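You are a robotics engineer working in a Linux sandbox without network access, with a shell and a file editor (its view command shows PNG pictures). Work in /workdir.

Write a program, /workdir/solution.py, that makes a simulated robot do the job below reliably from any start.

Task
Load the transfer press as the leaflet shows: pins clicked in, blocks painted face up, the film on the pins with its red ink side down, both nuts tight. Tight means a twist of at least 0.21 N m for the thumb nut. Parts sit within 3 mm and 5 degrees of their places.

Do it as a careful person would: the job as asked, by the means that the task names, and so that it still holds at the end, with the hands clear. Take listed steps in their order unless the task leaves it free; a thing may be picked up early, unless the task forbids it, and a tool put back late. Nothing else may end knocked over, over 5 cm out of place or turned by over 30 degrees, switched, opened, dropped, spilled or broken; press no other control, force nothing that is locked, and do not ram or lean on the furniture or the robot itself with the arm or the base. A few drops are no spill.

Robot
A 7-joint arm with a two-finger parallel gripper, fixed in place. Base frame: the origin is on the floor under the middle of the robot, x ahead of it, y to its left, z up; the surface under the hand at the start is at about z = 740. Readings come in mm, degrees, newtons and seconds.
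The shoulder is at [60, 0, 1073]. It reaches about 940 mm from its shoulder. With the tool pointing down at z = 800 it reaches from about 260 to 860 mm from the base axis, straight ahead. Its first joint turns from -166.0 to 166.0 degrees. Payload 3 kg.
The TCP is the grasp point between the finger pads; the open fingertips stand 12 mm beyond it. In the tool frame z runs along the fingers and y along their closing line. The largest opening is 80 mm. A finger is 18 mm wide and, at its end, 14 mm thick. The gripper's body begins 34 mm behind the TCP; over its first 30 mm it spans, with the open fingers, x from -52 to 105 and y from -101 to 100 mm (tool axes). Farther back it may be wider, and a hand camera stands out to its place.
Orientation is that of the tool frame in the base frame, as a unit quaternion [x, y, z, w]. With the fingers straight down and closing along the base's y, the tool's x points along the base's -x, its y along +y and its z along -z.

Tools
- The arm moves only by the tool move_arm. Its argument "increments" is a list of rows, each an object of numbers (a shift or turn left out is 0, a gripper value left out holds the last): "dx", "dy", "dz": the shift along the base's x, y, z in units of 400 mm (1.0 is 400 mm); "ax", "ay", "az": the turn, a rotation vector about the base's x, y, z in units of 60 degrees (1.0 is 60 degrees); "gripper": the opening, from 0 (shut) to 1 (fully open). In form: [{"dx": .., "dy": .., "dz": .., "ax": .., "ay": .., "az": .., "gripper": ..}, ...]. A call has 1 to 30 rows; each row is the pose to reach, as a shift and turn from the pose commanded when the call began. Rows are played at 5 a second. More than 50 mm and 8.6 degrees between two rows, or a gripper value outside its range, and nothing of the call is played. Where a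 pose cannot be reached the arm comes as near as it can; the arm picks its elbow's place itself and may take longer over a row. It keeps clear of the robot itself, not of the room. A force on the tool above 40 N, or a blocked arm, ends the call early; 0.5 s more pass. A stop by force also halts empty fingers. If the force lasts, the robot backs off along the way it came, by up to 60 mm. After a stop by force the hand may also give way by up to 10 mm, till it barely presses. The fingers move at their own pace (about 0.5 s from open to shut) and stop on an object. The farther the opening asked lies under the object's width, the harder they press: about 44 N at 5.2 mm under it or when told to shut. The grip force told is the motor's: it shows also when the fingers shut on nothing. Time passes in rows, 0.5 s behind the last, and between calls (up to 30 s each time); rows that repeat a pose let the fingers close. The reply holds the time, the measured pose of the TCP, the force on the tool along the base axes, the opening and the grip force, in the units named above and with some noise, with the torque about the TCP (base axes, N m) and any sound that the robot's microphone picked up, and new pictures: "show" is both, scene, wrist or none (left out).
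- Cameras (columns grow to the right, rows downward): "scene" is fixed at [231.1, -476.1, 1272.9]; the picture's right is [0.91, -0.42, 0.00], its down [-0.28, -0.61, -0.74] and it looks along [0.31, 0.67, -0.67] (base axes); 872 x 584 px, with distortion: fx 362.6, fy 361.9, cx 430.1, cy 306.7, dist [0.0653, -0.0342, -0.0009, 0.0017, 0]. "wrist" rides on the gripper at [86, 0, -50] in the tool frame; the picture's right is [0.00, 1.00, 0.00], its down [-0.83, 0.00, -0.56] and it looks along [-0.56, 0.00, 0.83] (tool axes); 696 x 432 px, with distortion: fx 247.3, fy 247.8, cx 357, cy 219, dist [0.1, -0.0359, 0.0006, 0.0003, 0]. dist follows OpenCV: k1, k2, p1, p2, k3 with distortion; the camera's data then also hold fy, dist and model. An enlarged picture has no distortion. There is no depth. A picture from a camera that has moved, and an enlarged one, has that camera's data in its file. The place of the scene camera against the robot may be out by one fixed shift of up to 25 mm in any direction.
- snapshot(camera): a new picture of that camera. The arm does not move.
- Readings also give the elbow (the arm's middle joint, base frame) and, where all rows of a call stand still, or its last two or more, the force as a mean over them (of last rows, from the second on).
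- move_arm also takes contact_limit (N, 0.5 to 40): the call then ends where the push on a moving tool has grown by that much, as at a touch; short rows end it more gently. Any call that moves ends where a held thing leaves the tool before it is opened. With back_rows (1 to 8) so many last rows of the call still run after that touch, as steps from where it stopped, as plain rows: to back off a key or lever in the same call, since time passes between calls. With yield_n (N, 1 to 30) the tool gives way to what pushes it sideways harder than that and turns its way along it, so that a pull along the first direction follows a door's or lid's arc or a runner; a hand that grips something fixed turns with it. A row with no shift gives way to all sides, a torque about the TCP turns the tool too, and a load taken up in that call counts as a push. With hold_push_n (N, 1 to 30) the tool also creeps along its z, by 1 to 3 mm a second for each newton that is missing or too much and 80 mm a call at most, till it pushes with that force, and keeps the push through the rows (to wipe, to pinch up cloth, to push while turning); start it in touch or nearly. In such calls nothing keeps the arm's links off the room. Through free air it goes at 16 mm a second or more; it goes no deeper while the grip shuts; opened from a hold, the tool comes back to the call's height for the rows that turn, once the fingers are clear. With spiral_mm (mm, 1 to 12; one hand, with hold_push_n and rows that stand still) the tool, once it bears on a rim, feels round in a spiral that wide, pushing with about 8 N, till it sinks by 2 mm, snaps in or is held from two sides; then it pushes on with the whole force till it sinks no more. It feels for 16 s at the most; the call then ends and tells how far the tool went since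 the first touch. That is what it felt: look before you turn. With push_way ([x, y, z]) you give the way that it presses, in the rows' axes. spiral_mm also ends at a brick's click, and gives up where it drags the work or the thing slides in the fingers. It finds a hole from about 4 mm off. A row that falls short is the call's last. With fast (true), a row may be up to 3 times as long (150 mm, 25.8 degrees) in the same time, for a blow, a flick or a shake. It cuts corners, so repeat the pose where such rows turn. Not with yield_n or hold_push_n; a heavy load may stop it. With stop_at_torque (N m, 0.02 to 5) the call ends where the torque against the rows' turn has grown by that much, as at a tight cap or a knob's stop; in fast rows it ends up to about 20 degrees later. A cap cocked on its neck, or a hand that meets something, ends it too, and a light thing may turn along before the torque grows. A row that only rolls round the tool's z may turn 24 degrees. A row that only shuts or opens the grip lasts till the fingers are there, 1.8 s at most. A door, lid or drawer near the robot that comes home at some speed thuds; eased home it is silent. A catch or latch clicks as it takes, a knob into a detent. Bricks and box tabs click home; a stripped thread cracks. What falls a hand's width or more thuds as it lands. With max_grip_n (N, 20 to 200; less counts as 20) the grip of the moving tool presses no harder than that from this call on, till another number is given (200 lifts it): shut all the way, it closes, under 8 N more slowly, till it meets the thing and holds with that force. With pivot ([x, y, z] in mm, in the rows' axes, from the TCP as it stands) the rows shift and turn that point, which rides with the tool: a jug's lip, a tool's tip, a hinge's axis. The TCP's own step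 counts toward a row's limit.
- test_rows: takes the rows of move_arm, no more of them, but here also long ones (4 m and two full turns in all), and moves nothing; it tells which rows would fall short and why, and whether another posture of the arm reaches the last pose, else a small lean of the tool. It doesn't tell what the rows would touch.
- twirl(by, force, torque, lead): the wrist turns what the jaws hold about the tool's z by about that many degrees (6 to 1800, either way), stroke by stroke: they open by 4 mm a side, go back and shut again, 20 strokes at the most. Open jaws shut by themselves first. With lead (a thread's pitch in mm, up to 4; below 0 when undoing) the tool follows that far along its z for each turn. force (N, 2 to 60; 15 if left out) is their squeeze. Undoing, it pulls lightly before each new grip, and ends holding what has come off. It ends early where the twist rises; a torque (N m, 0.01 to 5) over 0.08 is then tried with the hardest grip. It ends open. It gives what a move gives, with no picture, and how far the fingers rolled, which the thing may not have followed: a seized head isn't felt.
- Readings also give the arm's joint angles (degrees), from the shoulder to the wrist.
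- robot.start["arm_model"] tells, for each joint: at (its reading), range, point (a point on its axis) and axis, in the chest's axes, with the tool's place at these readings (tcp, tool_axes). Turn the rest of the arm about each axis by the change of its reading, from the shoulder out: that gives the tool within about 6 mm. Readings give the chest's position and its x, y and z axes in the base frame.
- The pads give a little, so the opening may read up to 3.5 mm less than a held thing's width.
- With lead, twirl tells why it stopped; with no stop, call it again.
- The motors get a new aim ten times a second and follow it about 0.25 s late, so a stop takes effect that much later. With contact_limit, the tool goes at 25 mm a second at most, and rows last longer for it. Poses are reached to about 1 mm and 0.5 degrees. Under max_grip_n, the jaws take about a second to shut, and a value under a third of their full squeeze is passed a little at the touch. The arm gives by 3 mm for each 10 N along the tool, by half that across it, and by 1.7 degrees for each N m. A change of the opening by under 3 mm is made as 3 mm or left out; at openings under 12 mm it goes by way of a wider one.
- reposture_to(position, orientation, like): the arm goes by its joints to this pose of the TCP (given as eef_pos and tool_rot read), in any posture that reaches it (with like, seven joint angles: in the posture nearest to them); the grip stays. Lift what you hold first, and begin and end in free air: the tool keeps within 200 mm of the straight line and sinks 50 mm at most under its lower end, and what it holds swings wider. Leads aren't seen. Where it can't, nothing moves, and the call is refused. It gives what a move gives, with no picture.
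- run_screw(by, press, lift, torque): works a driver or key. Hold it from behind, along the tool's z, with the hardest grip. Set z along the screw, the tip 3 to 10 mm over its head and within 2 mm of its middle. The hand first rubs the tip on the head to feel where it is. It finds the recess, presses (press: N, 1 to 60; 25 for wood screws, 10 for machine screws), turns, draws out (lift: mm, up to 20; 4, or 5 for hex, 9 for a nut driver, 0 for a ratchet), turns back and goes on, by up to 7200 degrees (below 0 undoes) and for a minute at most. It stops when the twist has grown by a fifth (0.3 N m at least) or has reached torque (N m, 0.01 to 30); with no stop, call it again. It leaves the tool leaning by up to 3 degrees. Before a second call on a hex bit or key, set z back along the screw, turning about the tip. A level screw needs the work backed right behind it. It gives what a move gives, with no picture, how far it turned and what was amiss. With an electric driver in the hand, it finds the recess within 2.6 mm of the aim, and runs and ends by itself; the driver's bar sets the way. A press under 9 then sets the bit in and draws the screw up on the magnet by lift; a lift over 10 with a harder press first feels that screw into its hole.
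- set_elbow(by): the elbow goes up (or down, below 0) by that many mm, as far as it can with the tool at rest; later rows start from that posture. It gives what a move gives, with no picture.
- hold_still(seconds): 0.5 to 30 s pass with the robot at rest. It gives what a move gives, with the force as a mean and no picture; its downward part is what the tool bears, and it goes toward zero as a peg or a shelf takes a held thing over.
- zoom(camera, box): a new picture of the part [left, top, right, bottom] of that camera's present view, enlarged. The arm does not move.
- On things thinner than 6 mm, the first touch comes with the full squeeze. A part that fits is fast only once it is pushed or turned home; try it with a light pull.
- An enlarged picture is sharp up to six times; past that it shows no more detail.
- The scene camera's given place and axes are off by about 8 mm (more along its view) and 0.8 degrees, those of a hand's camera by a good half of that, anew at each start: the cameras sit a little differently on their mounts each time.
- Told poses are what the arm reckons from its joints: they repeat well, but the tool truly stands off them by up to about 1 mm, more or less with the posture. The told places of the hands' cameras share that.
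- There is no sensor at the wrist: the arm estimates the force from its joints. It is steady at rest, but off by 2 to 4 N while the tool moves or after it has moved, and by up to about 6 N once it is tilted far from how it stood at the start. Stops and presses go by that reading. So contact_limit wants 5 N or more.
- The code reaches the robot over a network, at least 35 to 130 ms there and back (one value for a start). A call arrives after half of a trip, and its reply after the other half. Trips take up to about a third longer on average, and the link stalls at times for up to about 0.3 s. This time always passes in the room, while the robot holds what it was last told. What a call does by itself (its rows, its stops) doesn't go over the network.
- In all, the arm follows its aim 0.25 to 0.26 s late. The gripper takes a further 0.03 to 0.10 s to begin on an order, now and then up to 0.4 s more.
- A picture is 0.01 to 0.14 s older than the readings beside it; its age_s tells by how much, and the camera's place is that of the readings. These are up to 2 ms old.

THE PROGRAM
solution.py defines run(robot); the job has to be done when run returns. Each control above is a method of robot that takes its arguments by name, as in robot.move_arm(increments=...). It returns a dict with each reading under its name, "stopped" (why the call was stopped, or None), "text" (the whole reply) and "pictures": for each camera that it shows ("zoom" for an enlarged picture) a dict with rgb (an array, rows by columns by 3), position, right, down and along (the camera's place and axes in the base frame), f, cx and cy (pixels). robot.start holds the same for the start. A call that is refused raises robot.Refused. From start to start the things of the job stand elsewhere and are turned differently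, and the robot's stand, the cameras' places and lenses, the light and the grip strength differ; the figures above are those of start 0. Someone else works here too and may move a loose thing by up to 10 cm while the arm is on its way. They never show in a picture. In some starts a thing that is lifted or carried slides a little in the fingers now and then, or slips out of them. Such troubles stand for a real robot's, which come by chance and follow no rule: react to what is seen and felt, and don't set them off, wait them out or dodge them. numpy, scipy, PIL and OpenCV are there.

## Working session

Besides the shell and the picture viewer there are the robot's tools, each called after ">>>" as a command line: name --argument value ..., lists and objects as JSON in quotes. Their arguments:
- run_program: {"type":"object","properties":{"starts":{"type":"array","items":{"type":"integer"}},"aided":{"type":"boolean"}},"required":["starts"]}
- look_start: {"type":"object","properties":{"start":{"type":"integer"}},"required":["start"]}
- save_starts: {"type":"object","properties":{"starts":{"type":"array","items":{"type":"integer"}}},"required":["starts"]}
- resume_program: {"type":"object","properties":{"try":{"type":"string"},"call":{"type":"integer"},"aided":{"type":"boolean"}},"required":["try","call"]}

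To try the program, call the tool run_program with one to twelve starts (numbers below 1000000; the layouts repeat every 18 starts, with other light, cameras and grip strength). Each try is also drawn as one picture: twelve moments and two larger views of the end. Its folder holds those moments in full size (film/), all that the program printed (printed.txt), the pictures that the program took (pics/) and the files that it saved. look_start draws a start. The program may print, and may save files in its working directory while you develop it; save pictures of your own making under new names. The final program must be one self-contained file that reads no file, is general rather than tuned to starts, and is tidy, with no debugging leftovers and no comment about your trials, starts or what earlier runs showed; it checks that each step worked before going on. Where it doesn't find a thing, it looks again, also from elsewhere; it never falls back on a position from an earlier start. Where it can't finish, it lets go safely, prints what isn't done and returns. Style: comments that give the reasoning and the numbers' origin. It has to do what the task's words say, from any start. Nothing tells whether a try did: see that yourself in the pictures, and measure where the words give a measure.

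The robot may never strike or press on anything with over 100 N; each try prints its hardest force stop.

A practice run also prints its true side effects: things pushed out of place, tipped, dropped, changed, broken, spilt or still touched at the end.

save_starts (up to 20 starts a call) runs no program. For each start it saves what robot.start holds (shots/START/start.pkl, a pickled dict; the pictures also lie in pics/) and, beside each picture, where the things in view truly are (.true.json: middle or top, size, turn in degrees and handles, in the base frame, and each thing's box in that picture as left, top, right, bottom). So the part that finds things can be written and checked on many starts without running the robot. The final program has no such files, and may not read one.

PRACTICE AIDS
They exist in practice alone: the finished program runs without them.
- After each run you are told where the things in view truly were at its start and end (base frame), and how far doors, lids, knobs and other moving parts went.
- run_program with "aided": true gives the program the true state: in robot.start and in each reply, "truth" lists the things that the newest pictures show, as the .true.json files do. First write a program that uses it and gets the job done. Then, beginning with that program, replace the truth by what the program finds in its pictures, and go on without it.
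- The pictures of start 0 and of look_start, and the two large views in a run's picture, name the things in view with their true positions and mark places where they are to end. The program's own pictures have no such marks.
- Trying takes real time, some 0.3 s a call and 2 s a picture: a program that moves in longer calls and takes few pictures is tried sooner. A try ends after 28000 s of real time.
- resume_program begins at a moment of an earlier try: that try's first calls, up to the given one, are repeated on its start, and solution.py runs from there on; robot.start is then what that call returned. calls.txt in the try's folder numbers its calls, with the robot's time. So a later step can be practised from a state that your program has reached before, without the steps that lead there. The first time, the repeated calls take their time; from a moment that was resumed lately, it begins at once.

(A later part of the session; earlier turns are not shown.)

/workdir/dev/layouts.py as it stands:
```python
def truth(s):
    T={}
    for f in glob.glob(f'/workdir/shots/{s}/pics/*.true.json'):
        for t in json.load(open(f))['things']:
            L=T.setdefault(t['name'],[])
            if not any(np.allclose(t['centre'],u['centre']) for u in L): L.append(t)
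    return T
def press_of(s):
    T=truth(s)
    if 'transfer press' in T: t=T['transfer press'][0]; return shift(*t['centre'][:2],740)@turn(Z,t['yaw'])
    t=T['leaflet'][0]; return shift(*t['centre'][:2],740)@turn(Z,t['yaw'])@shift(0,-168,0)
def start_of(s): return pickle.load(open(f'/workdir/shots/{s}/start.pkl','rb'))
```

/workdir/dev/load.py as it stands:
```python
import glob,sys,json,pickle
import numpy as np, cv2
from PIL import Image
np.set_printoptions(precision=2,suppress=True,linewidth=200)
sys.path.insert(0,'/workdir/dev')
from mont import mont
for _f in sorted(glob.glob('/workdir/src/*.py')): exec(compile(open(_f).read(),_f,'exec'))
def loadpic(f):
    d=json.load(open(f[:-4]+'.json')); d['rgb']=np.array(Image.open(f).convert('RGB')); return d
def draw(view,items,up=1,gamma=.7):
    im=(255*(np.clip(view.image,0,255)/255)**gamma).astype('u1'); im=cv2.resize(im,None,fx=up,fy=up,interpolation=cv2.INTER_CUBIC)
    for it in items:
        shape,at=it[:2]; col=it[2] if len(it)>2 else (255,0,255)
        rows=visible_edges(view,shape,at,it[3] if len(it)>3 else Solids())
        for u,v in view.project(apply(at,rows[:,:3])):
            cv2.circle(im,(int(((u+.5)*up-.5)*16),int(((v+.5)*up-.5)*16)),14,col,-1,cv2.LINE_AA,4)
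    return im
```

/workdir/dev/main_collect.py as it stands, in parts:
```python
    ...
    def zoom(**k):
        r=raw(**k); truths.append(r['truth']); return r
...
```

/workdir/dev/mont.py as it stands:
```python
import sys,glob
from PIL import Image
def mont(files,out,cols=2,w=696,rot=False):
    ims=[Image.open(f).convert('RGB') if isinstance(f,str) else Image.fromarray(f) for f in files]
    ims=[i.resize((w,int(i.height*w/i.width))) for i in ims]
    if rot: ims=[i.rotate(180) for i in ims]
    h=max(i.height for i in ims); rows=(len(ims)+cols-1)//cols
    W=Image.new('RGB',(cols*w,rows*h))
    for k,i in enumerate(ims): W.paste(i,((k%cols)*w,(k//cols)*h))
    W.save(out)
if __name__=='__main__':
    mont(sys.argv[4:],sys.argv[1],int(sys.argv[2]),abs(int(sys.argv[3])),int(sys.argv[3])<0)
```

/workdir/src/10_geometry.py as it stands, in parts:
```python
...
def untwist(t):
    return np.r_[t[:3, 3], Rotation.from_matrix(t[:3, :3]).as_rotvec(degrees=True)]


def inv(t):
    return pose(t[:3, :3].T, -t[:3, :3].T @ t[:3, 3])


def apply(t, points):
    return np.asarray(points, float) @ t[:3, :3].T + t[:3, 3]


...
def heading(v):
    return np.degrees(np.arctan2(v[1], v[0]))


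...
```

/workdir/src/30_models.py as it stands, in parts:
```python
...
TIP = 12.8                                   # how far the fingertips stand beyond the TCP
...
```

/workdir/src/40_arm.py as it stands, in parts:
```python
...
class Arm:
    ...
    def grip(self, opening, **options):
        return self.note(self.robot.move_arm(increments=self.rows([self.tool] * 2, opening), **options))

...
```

>>> run_program --starts '[18,19,22,23,24,25,26,28,29,31,33,34]' --aided true

```text
start 18: the program ran to its end; ended at 74 s after 49 calls; force stops 0; side effects: none; picture: runs/012_start18/film.png
truly, at the start (base frame, mm): white painting block middle [476.0, 147.0, 749.0], turned -49.0 degrees; yellow painting block middle [686.0, 73.0, 749.0], turned 126.0 degrees; blue painting block middle [560.0, 72.0, 749.0], turned -131.0 degrees; pressure collar middle [337.0, 309.0, 761.0], turned 133.0 degrees; pressure collar middle [221.0, 318.0, 745.0], turned -65.0 degrees; mounted film middle [384.0, 467.0, 823.0], turned -42.0 degrees; press platen middle [757.0, 2.0, 761.0], turned 50.0 degrees; register pin middle [251.0, 442.0, 747.0], turned -149.0 degrees; thumb nut middle [312.0, 248.0, 748.0], turned -166.0 degrees; register pin middle [198.0, 409.0, 747.0], turned -131.0 degrees; thumb nut middle [467.0, 207.0, 748.0], turned -62.0 degrees; transfer press middle [569.0, 257.0, 789.0], turned -45.0 degrees; brown mailer left inner wall middle [807.0, -75.0, 741.0], turned to -0.0 degrees (shut 90.0, open 0.0); leaflet middle [687.0, 376.0, 873.0], turned -45.0 degrees; brown mailer left wall top middle [829.0, -97.0, 741.0], turned to -0.0 degrees (shut 90.0, open 0.0); brown mailer left front ear middle [803.0, -183.0, 741.0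], turned to -0.0 degrees (shut 90.0, open 0.0)
truly, at the end (base frame, mm): white painting block middle [476.0, 147.0, 749.0], turned -49.0 degrees; yellow painting block middle [686.0, 73.0, 749.0], turned 126.0 degrees; blue painting block middle [560.0, 72.0, 749.0], turned -131.0 degrees; pressure collar middle [337.0, 309.0, 761.0], turned 133.0 degrees; pressure collar middle [221.0, 318.0, 745.0], turned -65.0 degrees; mounted film middle [384.0, 467.0, 823.0], turned -42.0 degrees; press platen middle [757.0, 2.0, 761.0], turned 50.0 degrees; register pin middle [251.0, 442.0, 747.0], turned -149.0 degrees; thumb nut middle [312.0, 248.0, 748.0], turned -166.0 degrees; register pin middle [198.0, 409.0, 747.0], turned -131.0 degrees; thumb nut middle [467.0, 207.0, 748.0], turned -62.0 degrees; leaflet middle [687.0, 376.0, 873.0], turned -45.0 degrees; transfer press middle [569.0, 257.0, 789.0], turned -45.0 degrees
truly, parts that move: brown mailer left inner wall turns from 90 (shut) to 0 (open) degrees: -0 at the start, -0 to -0 on the way, -0 at the end; brown mailer left wall top turns from 90 (shut) to 0 (open) degrees: -0 at the start, -0 to -0 on the way, -0 at the end; brown mailer left front ear turns from 90 (shut) to 0 (open) degrees: -0 at the start, -0 to -0 on the way, -0 at the end; brown mailer left outer wall turns from 90 (shut) to 0 (open) degrees: -0 at the start, -0 to -0 on the way, -0 at the end; brown mailer left back ear turns from 90 (shut) to 0 (open) degrees: 0 at the start, 0 to 0 on the way, 0 at the end; brown mailer left lid wing turns from 90 (shut) to 0 (open) degrees: 0 at the start, 0 to 0 on the way, 0 at the end

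start 19: the program ran to its end; ended at 76 s after 49 calls; force stops 0; side effects: none; picture: runs/012_start19/film.png
truly, at the start (base frame, mm): white painting block middle [502.0, 427.0, 749.0], turned -14.0 degrees; yellow painting block middle [397.0, 460.0, 749.0], turned -5.0 degrees; blue painting block middle [222.0, 405.0, 749.0], turned -3.0 degrees; pressure collar middle [16.0, 463.0, 761.0], turned -140.0 degrees; pressure collar middle [62.0, 438.0, 761.0], turned 163.0 degrees; mounted film middle [48.0, 603.0, 823.0], turned 0.0 degrees; press platen middle [622.0, 666.0, 761.0], turned 74.0 degrees; register pin middle [-48.0, 418.0, 747.0], turned 15.0 degrees; thumb nut middle [171.0, 483.0, 748.0], turned -68.0 degrees; register pin middle [-63.0, 489.0, 747.0], turned -124.0 degrees; thumb nut middle [294.0, 426.0, 748.0], turned 154.0 degrees
truly, at the end (base frame, mm): white painting block middle [502.0, 427.0, 749.0], turned -14.0 degrees; yellow painting block middle [397.0, 460.0, 749.0], turned -5.0 degrees; blue painting block middle [222.0, 405.0, 749.0], turned -3.0 degrees; pressure collar middle [16.0, 463.0, 761.0], turned -140.0 degrees; pressure collar middle [62.0, 438.0, 761.0], turned 163.0 degrees; mounted film middle [48.0, 603.0, 823.0], turned 0.0 degrees; press platen middle [622.0, 666.0, 761.0], turned 74.0 degrees; register pin middle [-48.0, 418.0, 747.0], turned 15.0 degrees; thumb nut middle [171.0, 483.0, 748.0], turned -68.0 degrees; register pin middle [-63.0, 489.0, 747.0], turned -124.0 degrees; thumb nut middle [294.0, 426.0, 748.0], turned 154.0 degrees; leaflet middle [320.0, 752.0, 873.0], turned 0.0 degrees; transfer press middle [320.0, 584.0, 789.0], turned 0.0 degrees
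truly, parts that move: brown mailer left inner wall turns from 90 (shut) to 0 (open) degrees: -0 at the start, -0 to -0 on the way, -0 at the end; brown mailer left wall top turns from 90 (shut) to 0 (open) degrees: -0 at the start, -0 to -0 on the way, -0 at the end; brown mailer left outer wall turns from 90 (shut) to 0 (open) degrees: -0 at the start, -0 to -0 on the way, -0 at the end; brown mailer left back ear turns from 90 (shut) to 0 (open) degrees: 0 at the start, 0 to 0 on the way, 0 at the end; brown mailer left front ear turns from 90 (shut) to 0 (open) degrees: -0 at the start, -0 to -0 on the way, -0 at the end; brown mailer left lid wing turns from 90 (shut) to 0 (open) degrees: 0 at the start, 0 to 0 on the way, 0 at the end

start 22: the program ran to its end; ended at 70 s after 48 calls; force stops 0; side effects: none; picture: runs/012_start22/film.png
truly, at the start (base frame, mm): white painting block middle [613.0, 166.0, 749.0], turned -35.0 degrees; yellow painting block middle [678.0, 132.0, 749.0], turned -39.0 degrees; blue painting block middle [566.0, 212.0, 749.0], turned -45.0 degrees; pressure collar middle [492.0, 354.0, 761.0], turned -121.0 degrees; pressure collar middle [528.0, 274.0, 745.0], turned 4.0 degrees; mounted film middle [531.0, 463.0, 823.0], turned -45.0 degrees; press platen middle [921.0, 43.0, 761.0], turned 30.0 degrees; register pin middle [348.0, 427.0, 747.0], turned 163.0 degrees; thumb nut middle [410.0, 478.0, 748.0], turned 65.0 degrees; register pin middle [614.0, 565.0, 747.0], turned 168.0 degrees; thumb nut middle [494.0, 214.0, 748.0], turned -79.0 degrees; fittings board middle [455.0, 356.0, 748.0], turned -45.0 degrees; film holder middle [529.0, 461.0, 756.0], turned -45.0 degrees
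truly, at the end (base frame, mm): white painting block middle [613.0, 166.0, 749.0], turned -35.0 degrees; yellow painting block middle [678.0, 132.0, 749.0], turned -39.0 degrees; blue painting block middle [566.0, 212.0, 749.0], turned -45.0 degrees; pressure collar middle [492.0, 354.0, 761.0], turned -121.0 degrees; pressure collar middle [528.0, 274.0, 745.0], turned 4.0 degrees; mounted film middle [531.0, 463.0, 823.0], turned -45.0 degrees; press platen middle [921.0, 43.0, 761.0], turned 30.0 degrees; register pin middle [348.0, 427.0, 747.0], turned 163.0 degrees; thumb nut middle [410.0, 478.0, 748.0], turned 65.0 degrees; register pin middle [614.0, 565.0, 747.0], turned 168.0 degrees; thumb nut middle [494.0, 214.0, 748.0], turned -79.0 degrees; leaflet middle [828.0, 376.0, 873.0], turned -45.0 degrees; transfer press middle [710.0, 258.0, 789.0], turned -45.0 degrees
truly, parts that move: brown mailer left inner wall turns from 90 (shut) to 0 (open) degrees: -0 at the start, -0 to -0 on the way, -0 at the end; brown mailer left wall top turns from 90 (shut) to 0 (open) degrees: -0 at the start, -0 to -0 on the way, -0 at the end; brown mailer left outer wall turns from 90 (shut) to 0 (open) degrees: -0 at the start, -0 to -0 on the way, -0 at the end; brown mailer left front ear turns from 90 (shut) to 0 (open) degrees: -0 at the start, -0 to -0 on the way, -0 at the end; brown mailer left back ear turns from 90 (shut) to 0 (open) degrees: 0 at the start, 0 to 0 on the way, 0 at the end

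start 23: the program ran to its end; ended at 70 s after 48 calls; force stops 0; side effects: none; picture: runs/012_start23/film.png
truly, at the start (base frame, mm): white painting block middle [547.0, 83.0, 749.0], turned -23.0 degrees; yellow painting block middle [612.0, -24.0, 749.0], turned -102.0 degrees; blue painting block middle [478.0, 150.0, 749.0], turned -57.0 degrees; pressure collar middle [380.0, 348.0, 761.0], turned 147.0 degrees; pressure collar middle [331.0, 385.0, 761.0], turned -91.0 degrees; mounted film middle [434.0, 417.0, 823.0], turned -45.0 degrees; press platen middle [825.0, 21.0, 761.0], turned -141.0 degrees; register pin middle [231.0, 370.0, 747.0], turned 72.0 degrees; thumb nut middle [596.0, 78.0, 748.0], turned 108.0 degrees; register pin middle [425.0, 220.0, 747.0], turned 53.0 degrees; thumb nut middle [266.0, 427.0, 748.0], turned 102.0 degrees; fittings board middle [363.0, 317.0, 748.0], turned -48.0 degrees; transfer press middle [604.0, 222.0, 789.0], turned -45.0 degrees; film holder middle [433.0, 415.0, 756.0], turned -45.0 degrees; leaflet middle [722.0, 341.0, 873.0], turned -45.0 degrees
truly, at the end (base frame, mm): white painting block middle [547.0, 83.0, 749.0], turned -23.0 degrees; yellow painting block middle [612.0, -24.0, 749.0], turned -102.0 degrees; blue painting block middle [478.0, 150.0, 749.0], turned -57.0 degrees; pressure collar middle [380.0, 348.0, 761.0], turned 147.0 degrees; pressure collar middle [331.0, 385.0, 761.0], turned -91.0 degrees; mounted film middle [434.0, 417.0, 823.0], turned -45.0 degrees; press platen middle [825.0, 21.0, 761.0], turned -141.0 degrees; register pin middle [231.0, 370.0, 747.0], turned 72.0 degrees; thumb nut middle [596.0, 78.0, 748.0], turned 108.0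 degrees; register pin middle [425.0, 220.0, 747.0], turned 53.0 degrees; thumb nut middle [266.0, 427.0, 748.0], turned 102.0 degrees; leaflet middle [722.0, 341.0, 873.0], turned -45.0 degrees; transfer press middle [604.0, 222.0, 789.0], turned -45.0 degrees
truly, parts that move: brown mailer left inner wall turns from 90 (shut) to 0 (open) degrees: -0 at the start, -0 to -0 on the way, -0 at the end; brown mailer left wall top turns from 90 (shut) to 0 (open) degrees: -0 at the start, -0 to -0 on the way, -0 at the end; brown mailer left outer wall turns from 90 (shut) to 0 (open) degrees: -0 at the start, -0 to -0 on the way, -0 at the end; brown mailer left back ear turns from 90 (shut) to 0 (open) degrees: 0 at the start, 0 to 0 on the way, 0 at the end; brown mailer left front ear turns from 90 (shut) to 0 (open) degrees: -0 at the start, -0 to -0 on the way, -0 at the end; brown mailer left lid wing turns from 90 (shut) to 0 (open) degrees: 0 at the start, 0 to 0 on the way, 0 at the end

start 24: the program ran to its end; ended at 79 s after 50 calls; force stops 0; side effects: none; picture: runs/012_start24/film.png
truly, at the start (base frame, mm): white painting block middle [604.0, 156.0, 749.0], turned -45.0 degrees; yellow painting block middle [707.0, 75.0, 749.0], turned 130.0 degrees; blue painting block middle [547.0, 217.0, 749.0], turned -48.0 degrees; pressure collar middle [334.0, 348.0, 745.0], turned 22.0 degrees; pressure collar middle [488.0, 385.0, 761.0], turned 90.0 degrees; mounted film middle [495.0, 498.0, 823.0], turned -45.0 degrees; press platen middle [871.0, 52.0, 761.0], turned 26.0 degrees; register pin middle [568.0, 588.0, 747.0], turned -116.0 degrees; thumb nut middle [387.0, 468.0, 764.0], turned 146.0 degrees; register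 pin middle [267.0, 415.0, 747.0], turned -32.0 degrees; thumb nut middle [561.0, 163.0, 752.0], turned -7.0 degrees; transfer press middle [675.0, 293.0, 789.0], turned -45.0 degrees; fittings board middle [421.0, 404.0, 748.0], turned -46.0 degrees
truly, at the end (base frame, mm): white painting block middle [604.0, 156.0, 749.0], turned -45.0 degrees; yellow painting block middle [707.0, 75.0, 749.0], turned 130.0 degrees; blue painting block middle [547.0, 217.0, 749.0], turned -48.0 degrees; pressure collar middle [334.0, 348.0, 745.0], turned 22.0 degrees; pressure collar middle [488.0, 385.0, 761.0], turned 90.0 degrees; mounted film middle [495.0, 498.0, 823.0], turned -45.0 degrees; press platen middle [871.0, 52.0, 761.0], turned 26.0 degrees; register pin middle [568.0, 588.0, 747.0], turned -116.0 degrees; thumb nut middle [387.0, 468.0, 764.0], turned 146.0 degrees; register pin middle [267.0, 415.0, 747.0], turned -32.0 degrees; thumb nut middle [561.0, 163.0, 752.0], turned -7.0 degrees; leaflet middle [793.0, 411.0, 873.0], turned -45.0 degrees; transfer press middle [675.0, 293.0, 789.0], turned -45.0 degrees
truly, parts that move: brown mailer left inner wall turns from 90 (shut) to 0 (open) degrees: -0 at the start, -0 to -0 on the way, -0 at the end; brown mailer left wall top turns from 90 (shut) to 0 (open) degrees: -0 at the start, -0 to -0 on the way, -0 at the end; brown mailer left outer wall turns from 90 (shut) to 0 (open) degrees: -0 at the start, -0 to -0 on the way, -0 at the end; brown mailer left front ear turns from 90 (shut) to 0 (open) degrees: -0 at the start, -0 to -0 on the way, -0 at the end; brown mailer left back ear turns from 90 (shut) to 0 (open) degrees: 0 at the start, 0 to 0 on the way, 0 at the end; brown mailer left lid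 wing turns from 90 (shut) to 0 (open) degrees: 0 at the start, 0 to 0 on the way, 0 at the end

start 25: the program ran to its end; ended at 83 s after 49 calls; force stops 0; side effects: none; picture: runs/012_start25/film.png
truly, at the start (base frame, mm): white painting block middle [585.0, 255.0, 749.0], turned -179.0 degrees; yellow painting block middle [490.0, 298.0, 749.0], turned 30.0 degrees; blue painting block middle [421.0, 433.0, 749.0], turned 121.0 degrees; pressure collar middle [471.0, 727.0, 745.0], turned 37.0 degrees; pressure collar middle [283.0, 562.0, 761.0], turned 42.0 degrees; mounted film middle [392.0, 662.0, 823.0], turned -45.0 degrees; press platen middle [794.0, 292.0, 761.0], turned 42.0 degrees; register pin middle [410.0, 787.0, 747.0], turned 120.0 degrees; thumb nut middle [545.0, 347.0, 748.0], turned -156.0 degrees; register pin middle [475.0, 387.0, 747.0], turned 5.0 degrees; thumb nut middle [172.0, 600.0, 748.0], turned -49.0 degrees
truly, at the end (base frame, mm): white painting block middle [585.0, 255.0, 749.0], turned -179.0 degrees; yellow painting block middle [490.0, 298.0, 749.0], turned 30.0 degrees; blue painting block middle [421.0, 433.0, 749.0], turned 121.0 degrees; pressure collar middle [471.0, 727.0, 745.0], turned 37.0 degrees; pressure collar middle [283.0, 562.0, 761.0], turned 42.0 degrees; mounted film middle [392.0, 662.0, 823.0], turned -45.0 degrees; press platen middle [794.0, 292.0, 761.0], turned 42.0 degrees; register pin middle [410.0, 787.0, 747.0], turned 120.0 degrees; thumb nut middle [545.0, 347.0, 748.0], turned -156.0 degrees; register pin middle [475.0, 387.0, 747.0], turned 5.0 degrees; thumb nut middle [172.0, 600.0, 748.0], turned -49.0 degrees; leaflet middle [687.0,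 588.0, 873.0], turned -45.0 degrees; transfer press middle [569.0, 470.0, 789.0], turned -45.0 degrees
truly, parts that move: brown mailer left inner wall turns from 90 (shut) to 0 (open) degrees: -0 at the start, -0 to -0 on the way, -0 at the end; brown mailer left wall top turns from 90 (shut) to 0 (open) degrees: -0 at the start, -0 to -0 on the way, -0 at the end; brown mailer left outer wall turns from 90 (shut) to 0 (open) degrees: -0 at the start, -0 to -0 on the way, -0 at the end; brown mailer left back ear turns from 90 (shut) to 0 (open) degrees: 0 at the start, 0 to 0 on the way, 0 at the end; brown mailer left front ear turns from 90 (shut) to 0 (open) degrees: -0 at the start, -0 to -0 on the way, -0 at the end; brown mailer left lid wing turns from 90 (shut) to 0 (open) degrees: 0 at the start, 0 to 0 on the way, 0 at the end

start 26: the program ran to its end; ended at 73 s after 49 calls; force stops 0; side effects: none; picture: runs/012_start26/film.png
truly, at the start (base frame, mm): white painting block middle [318.0, 384.0, 749.0], turned -157.0 degrees; yellow painting block middle [482.0, 396.0, 749.0], turned 171.0 degrees; blue painting block middle [222.0, 377.0, 749.0], turned -178.0 degrees; pressure collar middle [-44.0, 443.0, 745.0], turned -71.0 degrees; pressure collar middle [181.0, 403.0, 745.0], turned 87.0 degrees; mounted film middle [48.0, 553.0, 823.0], turned 0.0 degrees; press platen middle [626.0, 637.0, 761.0], turned 78.0 degrees; register pin middle [190.0, 449.0, 747.0], turned -44.0 degrees; thumb nut middle [59.0, 377.0, 764.0], turned -74.0 degrees; register pin middle [51.0, 324.0, 747.0], turned 31.0 degrees; thumb nut middle [270.0, 352.0, 748.0], turned -144.0 degrees; film holder middle [48.0, 550.0, 756.0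], turned 0.0 degrees; fittings board middle [70.0, 423.0, 748.0], turned 0.0 degrees; transfer press middle [320.0, 534.0, 789.0], turned 0.0 degrees; leaflet middle [320.0, 702.0, 873.0], turned 0.0 degrees
truly, at the end (base frame, mm): blue painting block middle [222.0, 377.0, 749.0], turned -178.0 degrees; pressure collar middle [-44.0, 443.0, 745.0], turned -71.0 degrees; pressure collar middle [181.0, 403.0, 745.0], turned 87.0 degrees; mounted film middle [48.0, 553.0, 823.0], turned 0.0 degrees; press platen middle [626.0, 637.0, 761.0], turned 78.0 degrees; register pin middle [190.0, 449.0, 747.0], turned -44.0 degrees; thumb nut middle [59.0, 377.0, 764.0], turned -74.0 degrees; register pin middle [51.0, 324.0, 747.0], turned 31.0 degrees; thumb nut middle [270.0, 352.0, 748.0], turned -144.0 degrees; leaflet middle [320.0, 702.0, 873.0], turned 0.0 degrees; transfer press middle [320.0, 534.0, 789.0], turned 0.0 degrees
truly, parts that move: brown mailer left inner wall turns from 90 (shut) to 0 (open) degrees: -0 at the start, -0 to -0 on the way, -0 at the end; brown mailer left wall top turns from 90 (shut) to 0 (open) degrees: -0 at the start, -0 to -0 on the way, -0 at the end; brown mailer left outer wall turns from 90 (shut) to 0 (open) degrees: -0 at the start, -0 to -0 on the way, -0 at the end; brown mailer left back ear turns from 90 (shut) to 0 (open) degrees: 0 at the start, 0 to 0 on the way, 0 at the end; brown mailer left front ear turns from 90 (shut) to 0 (open) degrees: -0 at the start, -0 to -0 on the way, -0 at the end; brown mailer left lid wing turns from 90 (shut) to 0 (open) degrees: 0 at the start, 0 to 0 on the way, 0 at the end

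start 28: the program ran to its end; ended at 77 s after 49 calls; force stops 0; side effects: none; picture: runs/012_start28/film.png
truly, at the start (base frame, mm): white painting block middle [516.0, 199.0, 749.0], turned -51.0 degrees; yellow painting block middle [626.0, 104.0, 749.0], turned -107.0 degrees; blue painting block middle [439.0, 281.0, 749.0], turned 51.0 degrees; pressure collar middle [308.0, 491.0, 745.0], turned 169.0 degrees; pressure collar middle [460.0, 577.0, 745.0], turned 122.0 degrees; mounted film middle [424.0, 488.0, 823.0], turned -40.0 degrees; press platen middle [805.0, 56.0, 761.0], turned 43.0 degrees; register pin middle [487.0, 135.0, 747.0], turned 75.0 degrees; thumb nut middle [313.0, 326.0, 752.0], turned 25.0 degrees; register pin middle [399.0, 216.0, 747.0], turned -26.0 degrees; thumb nut middle [566.0, 167.0, 748.0], turned -171.0 degrees; fittings board middle [349.0, 391.0, 748.0], turned -45.0 degrees; film holder middle [422.0, 487.0, 756.0], turned -40.0 degrees
truly, at the end (base frame, mm): white painting block middle [516.0, 199.0, 749.0], turned -51.0 degrees; yellow painting block middle [626.0, 104.0, 749.0], turned -107.0 degrees; blue painting block middle [439.0, 281.0, 749.0], turned 51.0 degrees; pressure collar middle [308.0, 491.0, 745.0], turned 169.0 degrees; pressure collar middle [460.0, 577.0, 745.0], turned 122.0 degrees; mounted film middle [424.0, 488.0, 823.0], turned -40.0 degrees; press platen middle [805.0, 56.0, 761.0], turned 43.0 degrees; register pin middle [487.0, 135.0, 747.0], turned 75.0 degrees; thumb nut middle [313.0, 326.0, 752.0], turned 25.0 degrees; register pin middle [399.0, 216.0, 747.0], turned -26.0 degrees; thumb nut middle [566.0, 167.0, 748.0], turned -171.0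 degrees; leaflet middle [722.0, 411.0, 873.0], turned -45.0 degrees; transfer press middle [604.0, 293.0, 789.0], turned -45.0 degrees
truly, parts that move: brown mailer left inner wall turns from 90 (shut) to 0 (open) degrees: -0 at the start, -0 to -0 on the way, -0 at the end; brown mailer left wall top turns from 90 (shut) to 0 (open) degrees: -0 at the start, -0 to -0 on the way, -0 at the end; brown mailer left outer wall turns from 90 (shut) to 0 (open) degrees: -0 at the start, -0 to -0 on the way, -0 at the end; brown mailer left front ear turns from 90 (shut) to 0 (open) degrees: -0 at the start, -0 to -0 on the way, -0 at the end; brown mailer left lid wing turns from 90 (shut) to 0 (open) degrees: 0 at the start, 0 to 0 on the way, 0 at the end; brown mailer left back ear turns from 90 (shut) to 0 (open) degrees: 0 at the start, 0 to 0 on the way, 0 at the end

start 29: the program ran to its end; ended at 71 s after 49 calls; force stops 0; side effects: none; picture: runs/012_start29/film.png
truly, at the start (base frame, mm): white painting block middle [532.0, 33.0, 749.0], turned -43.0 degrees; yellow painting block middle [571.0, -57.0, 749.0], turned 108.0 degrees; blue painting block middle [423.0, 136.0, 749.0], turned -46.0 degrees; pressure collar middle [445.0, 183.0, 745.0], turned 32.0 degrees; pressure collar middle [350.0, 144.0, 745.0], turned 51.0 degrees; mounted film middle [384.0, 387.0, 823.0], turned -44.0 degrees; press platen middle [728.0, -75.0, 761.0], turned -133.0 degrees; register pin middle [465.0, 73.0, 747.0], turned 121.0 degrees; thumb nut middle [239.0, 371.0, 748.0], turned 115.0 degrees; register pin middle [397.0, 225.0, 747.0], turned 150.0 degrees; thumb nut middle [546.0, -20.0, 748.0], turned -156.0 degrees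; film holder middle [383.0, 385.0, 756.0], turned -44.0 degrees; fittings board middle [300.0, 295.0, 748.0], turned -43.0 degrees; leaflet middle [687.0, 305.0, 873.0], turned -45.0 degrees; transfer press middle [568.0, 187.0, 789.0], turned -45.0 degrees
truly, at the end (base frame, mm): white painting block middle [532.0, 33.0, 749.0], turned -43.0 degrees; yellow painting block middle [571.0, -57.0, 749.0], turned 108.0 degrees; blue painting block middle [423.0, 136.0, 749.0], turned -46.0 degrees; pressure collar middle [445.0, 183.0, 745.0], turned 32.0 degrees; pressure collar middle [350.0, 144.0, 745.0], turned 51.0 degrees; mounted film middle [384.0, 387.0, 823.0], turned -44.0 degrees; press platen middle [728.0, -75.0, 761.0], turned -133.0 degrees; register pin middle [465.0, 73.0, 747.0], turned 121.0 degrees; thumb nut middle [239.0, 371.0, 748.0], turned 115.0 degrees; register pin middle [397.0, 225.0, 747.0], turned 150.0 degrees; thumb nut middle [546.0, -20.0, 748.0], turned -156.0 degrees; leaflet middle [687.0, 305.0, 873.0], turned -45.0 degrees; transfer press middle [568.0, 187.0, 789.0], turned -45.0 degrees
truly, parts that move: brown mailer left inner wall turns from 90 (shut) to 0 (open) degrees: -0 at the start, -0 to -0 on the way, -0 at the end; brown mailer left wall top turns from 90 (shut) to 0 (open) degrees: -0 at the start, -0 to -0 on the way, -0 at the end; brown mailer left outer wall turns from 90 (shut) to 0 (open) degrees: -0 at the start, -0 to -0 on the way, -0 at the end; brown mailer left back ear turns from 90 (shut) to 0 (open) degrees: 0 at the start, 0 to 0 on the way, 0 at the end; brown mailer left front ear turns from 90 (shut) to 0 (open) degrees: -0 at the start, -0 to -0 on the way, -0 at the end; brown mailer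 left lid wing turns from 90 (shut) to 0 (open) degrees: 0 at the start, 0 to 0 on the way, 0 at the end

start 31: the program ran to its end; ended at 83 s after 51 calls; force stops 0; side effects: none; picture: runs/012_start31/film.png
truly, at the start (base frame, mm): white painting block middle [325.0, 503.0, 749.0], turned -28.0 degrees; yellow painting block middle [431.0, 508.0, 749.0], turned -125.0 degrees; blue painting block middle [250.0, 500.0, 749.0], turned 0.0 degrees; pressure collar middle [186.0, 518.0, 745.0], turned -99.0 degrees; pressure collar middle [87.0, 437.0, 745.0], turned 91.0 degrees; mounted film middle [62.0, 653.0, 823.0], turned 2.0 degrees; press platen middle [643.0, 631.0, 761.0], turned 82.0 degrees; register pin middle [53.0, 449.0, 747.0], turned 0.0 degrees; thumb nut middle [26.0, 741.0, 748.0], turned -111.0 degrees; register pin middle [-42.0, 493.0, 747.0], turned 79.0 degrees; thumb nut middle [198.0, 469.0, 748.0], turned 72.0 degrees; fittings board middle [70.0, 523.0, 748.0], turned 0.0 degrees; film holder middle [62.0, 650.0, 756.0], turned 2.0 degrees
truly, at the end (base frame, mm): mounted film middle [62.0, 653.0, 823.0], turned 2.0 degrees; press platen middle [643.0, 631.0, 761.0], turned 82.0 degrees; thumb nut middle [26.0, 741.0, 748.0], turned -111.0 degrees; leaflet middle [320.0, 802.0, 873.0], turned 0.0 degrees; transfer press middle [320.0, 634.0, 789.0], turned 0.0 degrees
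truly, parts that move: brown mailer left inner wall turns from 90 (shut) to 0 (open) degrees: -0 at the start, -0 to -0 on the way, -0 at the end; brown mailer left outer wall turns from 90 (shut) to 0 (open) degrees: -0 at the start, -0 to -0 on the way, -0 at the end; brown mailer left back ear turns from 90 (shut) to 0 (open) degrees: 0 at the start, 0 to 0 on the way, 0 at the end; brown mailer left wall top turns from 90 (shut) to 0 (open) degrees: -0 at the start, -0 to -0 on the way, -0 at the end; brown mailer left front ear turns from 90 (shut) to 0 (open) degrees: -0 at the start, -0 to -0 on the way, -0 at the end; brown mailer left lid wing turns from 90 (shut) to 0 (open) degrees: 0 at the start, 0 to 0 on the way, 0 at the end

start 33: the program ran to its end; ended at 74 s after 49 calls; force stops 0; side effects: none; picture: runs/012_start33/film.png
truly, at the start (base frame, mm): white painting block middle [589.0, 94.0, 749.0], turned 107.0 degrees; yellow painting block middle [712.0, 203.0, 749.0], turned -40.0 degrees; blue painting block middle [416.0, 259.0, 749.0], turned 127.0 degrees; pressure collar middle [513.0, 213.0, 745.0], turned 27.0 degrees; pressure collar middle [252.0, 420.0, 761.0], turned 97.0 degrees; mounted film middle [389.0, 534.0, 823.0], turned -45.0 degrees; press platen middle [809.0, 135.0, 761.0], turned 35.0 degrees; register pin middle [470.0, 313.0, 747.0], turned -45.0 degrees; thumb nut middle [211.0, 458.0, 764.0], turned -123.0 degrees; register pin middle [350.0, 300.0, 747.0], turned -108.0 degrees; thumb nut middle [466.0, 159.0, 748.0], turned 111.0 degrees
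truly, at the end (base frame, mm): white painting block middle [589.0, 94.0, 749.0], turned 107.0 degrees; yellow painting block middle [712.0, 203.0, 749.0], turned -40.0 degrees; blue painting block middle [416.0, 259.0, 749.0], turned 127.0 degrees; pressure collar middle [513.0, 213.0, 745.0], turned 27.0 degrees; pressure collar middle [252.0, 420.0, 761.0], turned 97.0 degrees; mounted film middle [389.0, 534.0, 823.0], turned -45.0 degrees; press platen middle [809.0, 135.0, 761.0], turned 35.0 degrees; register pin middle [470.0, 313.0, 747.0], turned -45.0 degrees; thumb nut middle [211.0, 458.0, 764.0], turned -123.0 degrees; register pin middle [350.0, 300.0, 747.0], turned -108.0 degrees; thumb nut middle [466.0, 159.0, 748.0], turned 111.0 degrees; leaflet middle [687.0, 447.0, 873.0], turned -45.0 degrees; transfer press middle [569.0, 328.0, 789.0], turned -45.0 degrees
truly, parts that move: brown mailer left inner wall turns from 90 (shut) to 0 (open) degrees: -0 at the start, -0 to -0 on the way, -0 at the end; brown mailer left wall top turns from 90 (shut) to 0 (open) degrees: -0 at the start, -0 to -0 on the way, -0 at the end; brown mailer left outer wall turns from 90 (shut) to 0 (open) degrees: -0 at the start, -0 to -0 on the way, -0 at the end; brown mailer left back ear turns from 90 (shut) to 0 (open) degrees: 0 at the start, 0 to 0 on the way, 0 at the end; brown mailer left front ear turns from 90 (shut) to 0 (open) degrees: -0 at the start, -0 to -0 on the way, -0 at the end; brown mailer left lid wing turns from 90 (shut) to 0 (open) degrees: 0 at the start, 0 to 0 on the way, 0 at the end

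start 34: the program ran to its end; ended at 99 s after 54 calls; force stops 0; side effects: none; picture: runs/012_start34/film.png
truly, at the start (base frame, mm): white painting block middle [370.0, 350.0, 749.0], turned -59.0 degrees; yellow painting block middle [436.0, 256.0, 749.0], turned 165.0 degrees; blue painting block middle [287.0, 383.0, 749.0], turned -21.0 degrees; pressure collar middle [137.0, 586.0, 761.0], turned -167.0 degrees; pressure collar middle [107.0, 508.0, 745.0], turned 90.0 degrees; mounted film middle [252.0, 662.0, 823.0], turned -43.0 degrees; press platen middle [665.0, 266.0, 761.0], turned 29.0 degrees; register pin middle [61.0, 551.0, 747.0], turned 158.0 degrees; thumb nut middle [108.0, 677.0, 748.0], turned -44.0 degrees; register pin middle [240.0, 450.0, 747.0], turned 28.0 degrees; thumb nut middle [218.0, 484.0, 752.0], turned -126.0 degrees; fittings board middle [172.0, 568.0, 748.0], turned -45.0 degrees; film holder middle [251.0, 660.0, 756.0], turned -43.0 degrees; transfer press middle [427.0, 470.0, 789.0], turned -45.0 degrees
truly, at the end (base frame, mm): white painting block middle [370.0, 350.0, 749.0], turned -59.0 degrees; yellow painting block middle [436.0, 256.0, 749.0], turned 165.0 degrees; blue painting block middle [287.0, 383.0, 749.0], turned -21.0 degrees; pressure collar middle [137.0, 586.0, 761.0], turned -167.0 degrees; pressure collar middle [107.0, 508.0, 745.0], turned 90.0 degrees; mounted film middle [252.0, 662.0, 823.0], turned -43.0 degrees; press platen middle [665.0, 266.0, 761.0], turned 29.0 degrees; register pin middle [61.0, 551.0, 747.0], turned 158.0 degrees; thumb nut middle [108.0, 677.0, 748.0], turned -44.0 degrees; register pin middle [240.0, 450.0, 747.0], turned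 28.0 degrees; thumb nut middle [218.0, 484.0, 752.0], turned -126.0 degrees; leaflet middle [546.0, 588.0, 873.0], turned -45.0 degrees; transfer press middle [427.0, 470.0, 789.0], turned -45.0 degrees
truly, parts that move: brown mailer left inner wall turns from 90 (shut) to 0 (open) degrees: -0 at the start, -0 to -0 on the way, -0 at the end; brown mailer left wall top turns from 90 (shut) to 0 (open) degrees: -0 at the start, -0 to -0 on the way, -0 at the end; brown mailer left outer wall turns from 90 (shut) to 0 (open) degrees: -0 at the start, -0 to -0 on the way, -0 at the end; brown mailer left front ear turns from 90 (shut) to 0 (open) degrees: -0 at the start, -0 to -0 on the way, -0 at the end; brown mailer left lid wing turns from 90 (shut) to 0 (open) degrees: 0 at the start, 0 to 0 on the way, 0 at the end; brown mailer left back ear turns from 90 (shut) to 0 (open) degrees: 0 at the start, 0 to 0 on the way, 0 at the end
```

```bash
cd /workdir
cat > dev/data.py <<'E'
exec(open('/workdir/dev/layouts.py').read())
RUNS={int(d.split('start')[1])%18:d for d in glob.glob('/workdir/runs/012_*')+glob.glob('/workdir/runs/008_*')}
KINDS={'register pin':'pin','pressure collar':'collar','thumb nut':'nut','press platen':'platen','fittings board':'board','film holder':'holder','mounted film':'film','white painting block':'white','yellow painting block':'yellow','blue painting block':'blue'}
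def layout(s):
    d=RUNS[s]; L=pickle.load(open(d+'/log.pkl','rb')); T=truth(s)
    for tr in L.get('truths',[]):
        for t in tr:
            M=T.setdefault(t['name'],[])
            if not any(np.allclose(t['centre'],u['centre'],atol=2) for u in M): M.append(t)
    L['T']={KINDS[k]:v for k,v in T.items() if k in KINDS}
    L['files']=sorted(glob.glob(d+'/pics/*zoom.png'))[5:]
    return L
E
cat > /tmp/k.py <<'E'
exec(open('dev/load.py').read()); exec(open('dev/data.py').read())
ims=[];l=[]
for s in range(18):
    L=layout(s); P=L['press']; print(s,{k:len(v) for k,v in L['T'].items() if len(v)!=(2 if k in('pin','collar','nut') else 1)},[k for k in KINDS.values() if k not in L['T']],len(L['files']),untwist(L['corr']),'board',[(apply(inv(P),t['centre']).round()[:2],round(t['yaw']-heading(P[:3,0]))) for k in('board','holder') for t in L['T'].get(k,[])])
    l.append(L['files'][-1])
    if s in(4,7,10,16): ims+=L['files'][0:10:2]
mont(ims,'/tmp/a.png',5,380,True); mont(l,'/tmp/b.png',9,200,True)
E
python3 /tmp/k.py
```

```text
0 {} [] 11 [ 3.31 -2.87 -1.95  0.21  0.42 -0.53] board [(array([-251., -107.]), 0), (array([-278.,   19.]), 2)]
1 {} [] 11 [-0.04 -3.28  6.46 -0.06  0.25 -0.3 ] board [(array([-247., -106.]), 0), (array([-272.,   16.]), 0)]
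2 {} [] 11 [ 3.14 -0.74 -0.24 -0.43 -0.09 -0.14] board [(array([-261., -107.]), 1), (array([-259.,    8.]), 0)]
3 {} [] 10 [ 0.96  0.3  -7.87  0.35  0.29 -0.15] board [(array([-250., -112.]), 0), (array([-272.,   16.]), 0)]
4 {} [] 11 [-0.59 -0.54  3.61  0.12 -0.33  0.12] board [(array([-250., -114.]), 1), (array([-273.,   12.]), 1)]
5 {} [] 11 [-0.01  0.81  2.15  0.02  0.14  0.14] board [(array([-237., -104.]), -3), (array([-257.,   14.]), 0)]
6 {} [] 11 [-1.05 -4.54  3.64 -0.06  0.12 -0.  ] board [(array([-258., -101.]), -1), (array([-272.,   15.]), 0)]
7 {} [] 11 [ 0.33  2.21 -3.17 -0.33 -0.03 -0.1 ] board [(array([-238., -128.]), -8), (array([-262.,    8.]), 0)]
8 {} [] 11 [ -1.89   2.78 -11.22   0.03   0.21  -0.1 ] board [(array([-251., -110.]), 0), (array([-273.,   17.]), 0)]
9 {} [] 11 [-0.83  0.77  5.04 -0.13 -0.11 -0.24] board [(array([-250., -111.]), 0), (array([-275.,   10.]), 3)]
10 {} [] 11 [-3.29 -1.04 -5.88  0.04  0.79 -0.29] board [(array([-252., -108.]), -1), (array([-267.,   12.]), 4)]
11 {} [] 11 [-6.28 -1.96 -1.29 -0.11  0.16  0.  ] board [(array([-266., -113.]), 2), (array([-271.,    9.]), 1)]
12 {} [] 10 [ 2.86  2.84  7.59  0.62 -0.12 -0.29] board [(array([-249., -112.]), 0), (array([-263.,    3.]), 3)]
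13 {} [] 11 [-4.83 -0.69  1.83 -0.22 -0.23 -0.17] board [(array([-252., -111.]), 0), (array([-260.,   16.]), 2)]
14 {} ['board', 'holder'] 11 [ 2.23 -0.44  4.64  0.33 -0.13  0.25] board []
15 {} [] 11 [ 2.74 -1.2  -0.93  0.23  0.12 -0.44] board [(array([-277., -122.]), 5), (array([-272.,   17.]), 0)]
16 {} [] 11 [-2.13 -0.66  2.88  0.67  0.05  0.14] board [(array([-250., -111.]), 0), (array([-259.,   10.]), 2)]
17 {} [] 10 [-0.46 -1.21  3.73  0.35  0.03  0.31] board [(array([-257., -110.]), -3), (array([-270.,   17.]), 0)]
```

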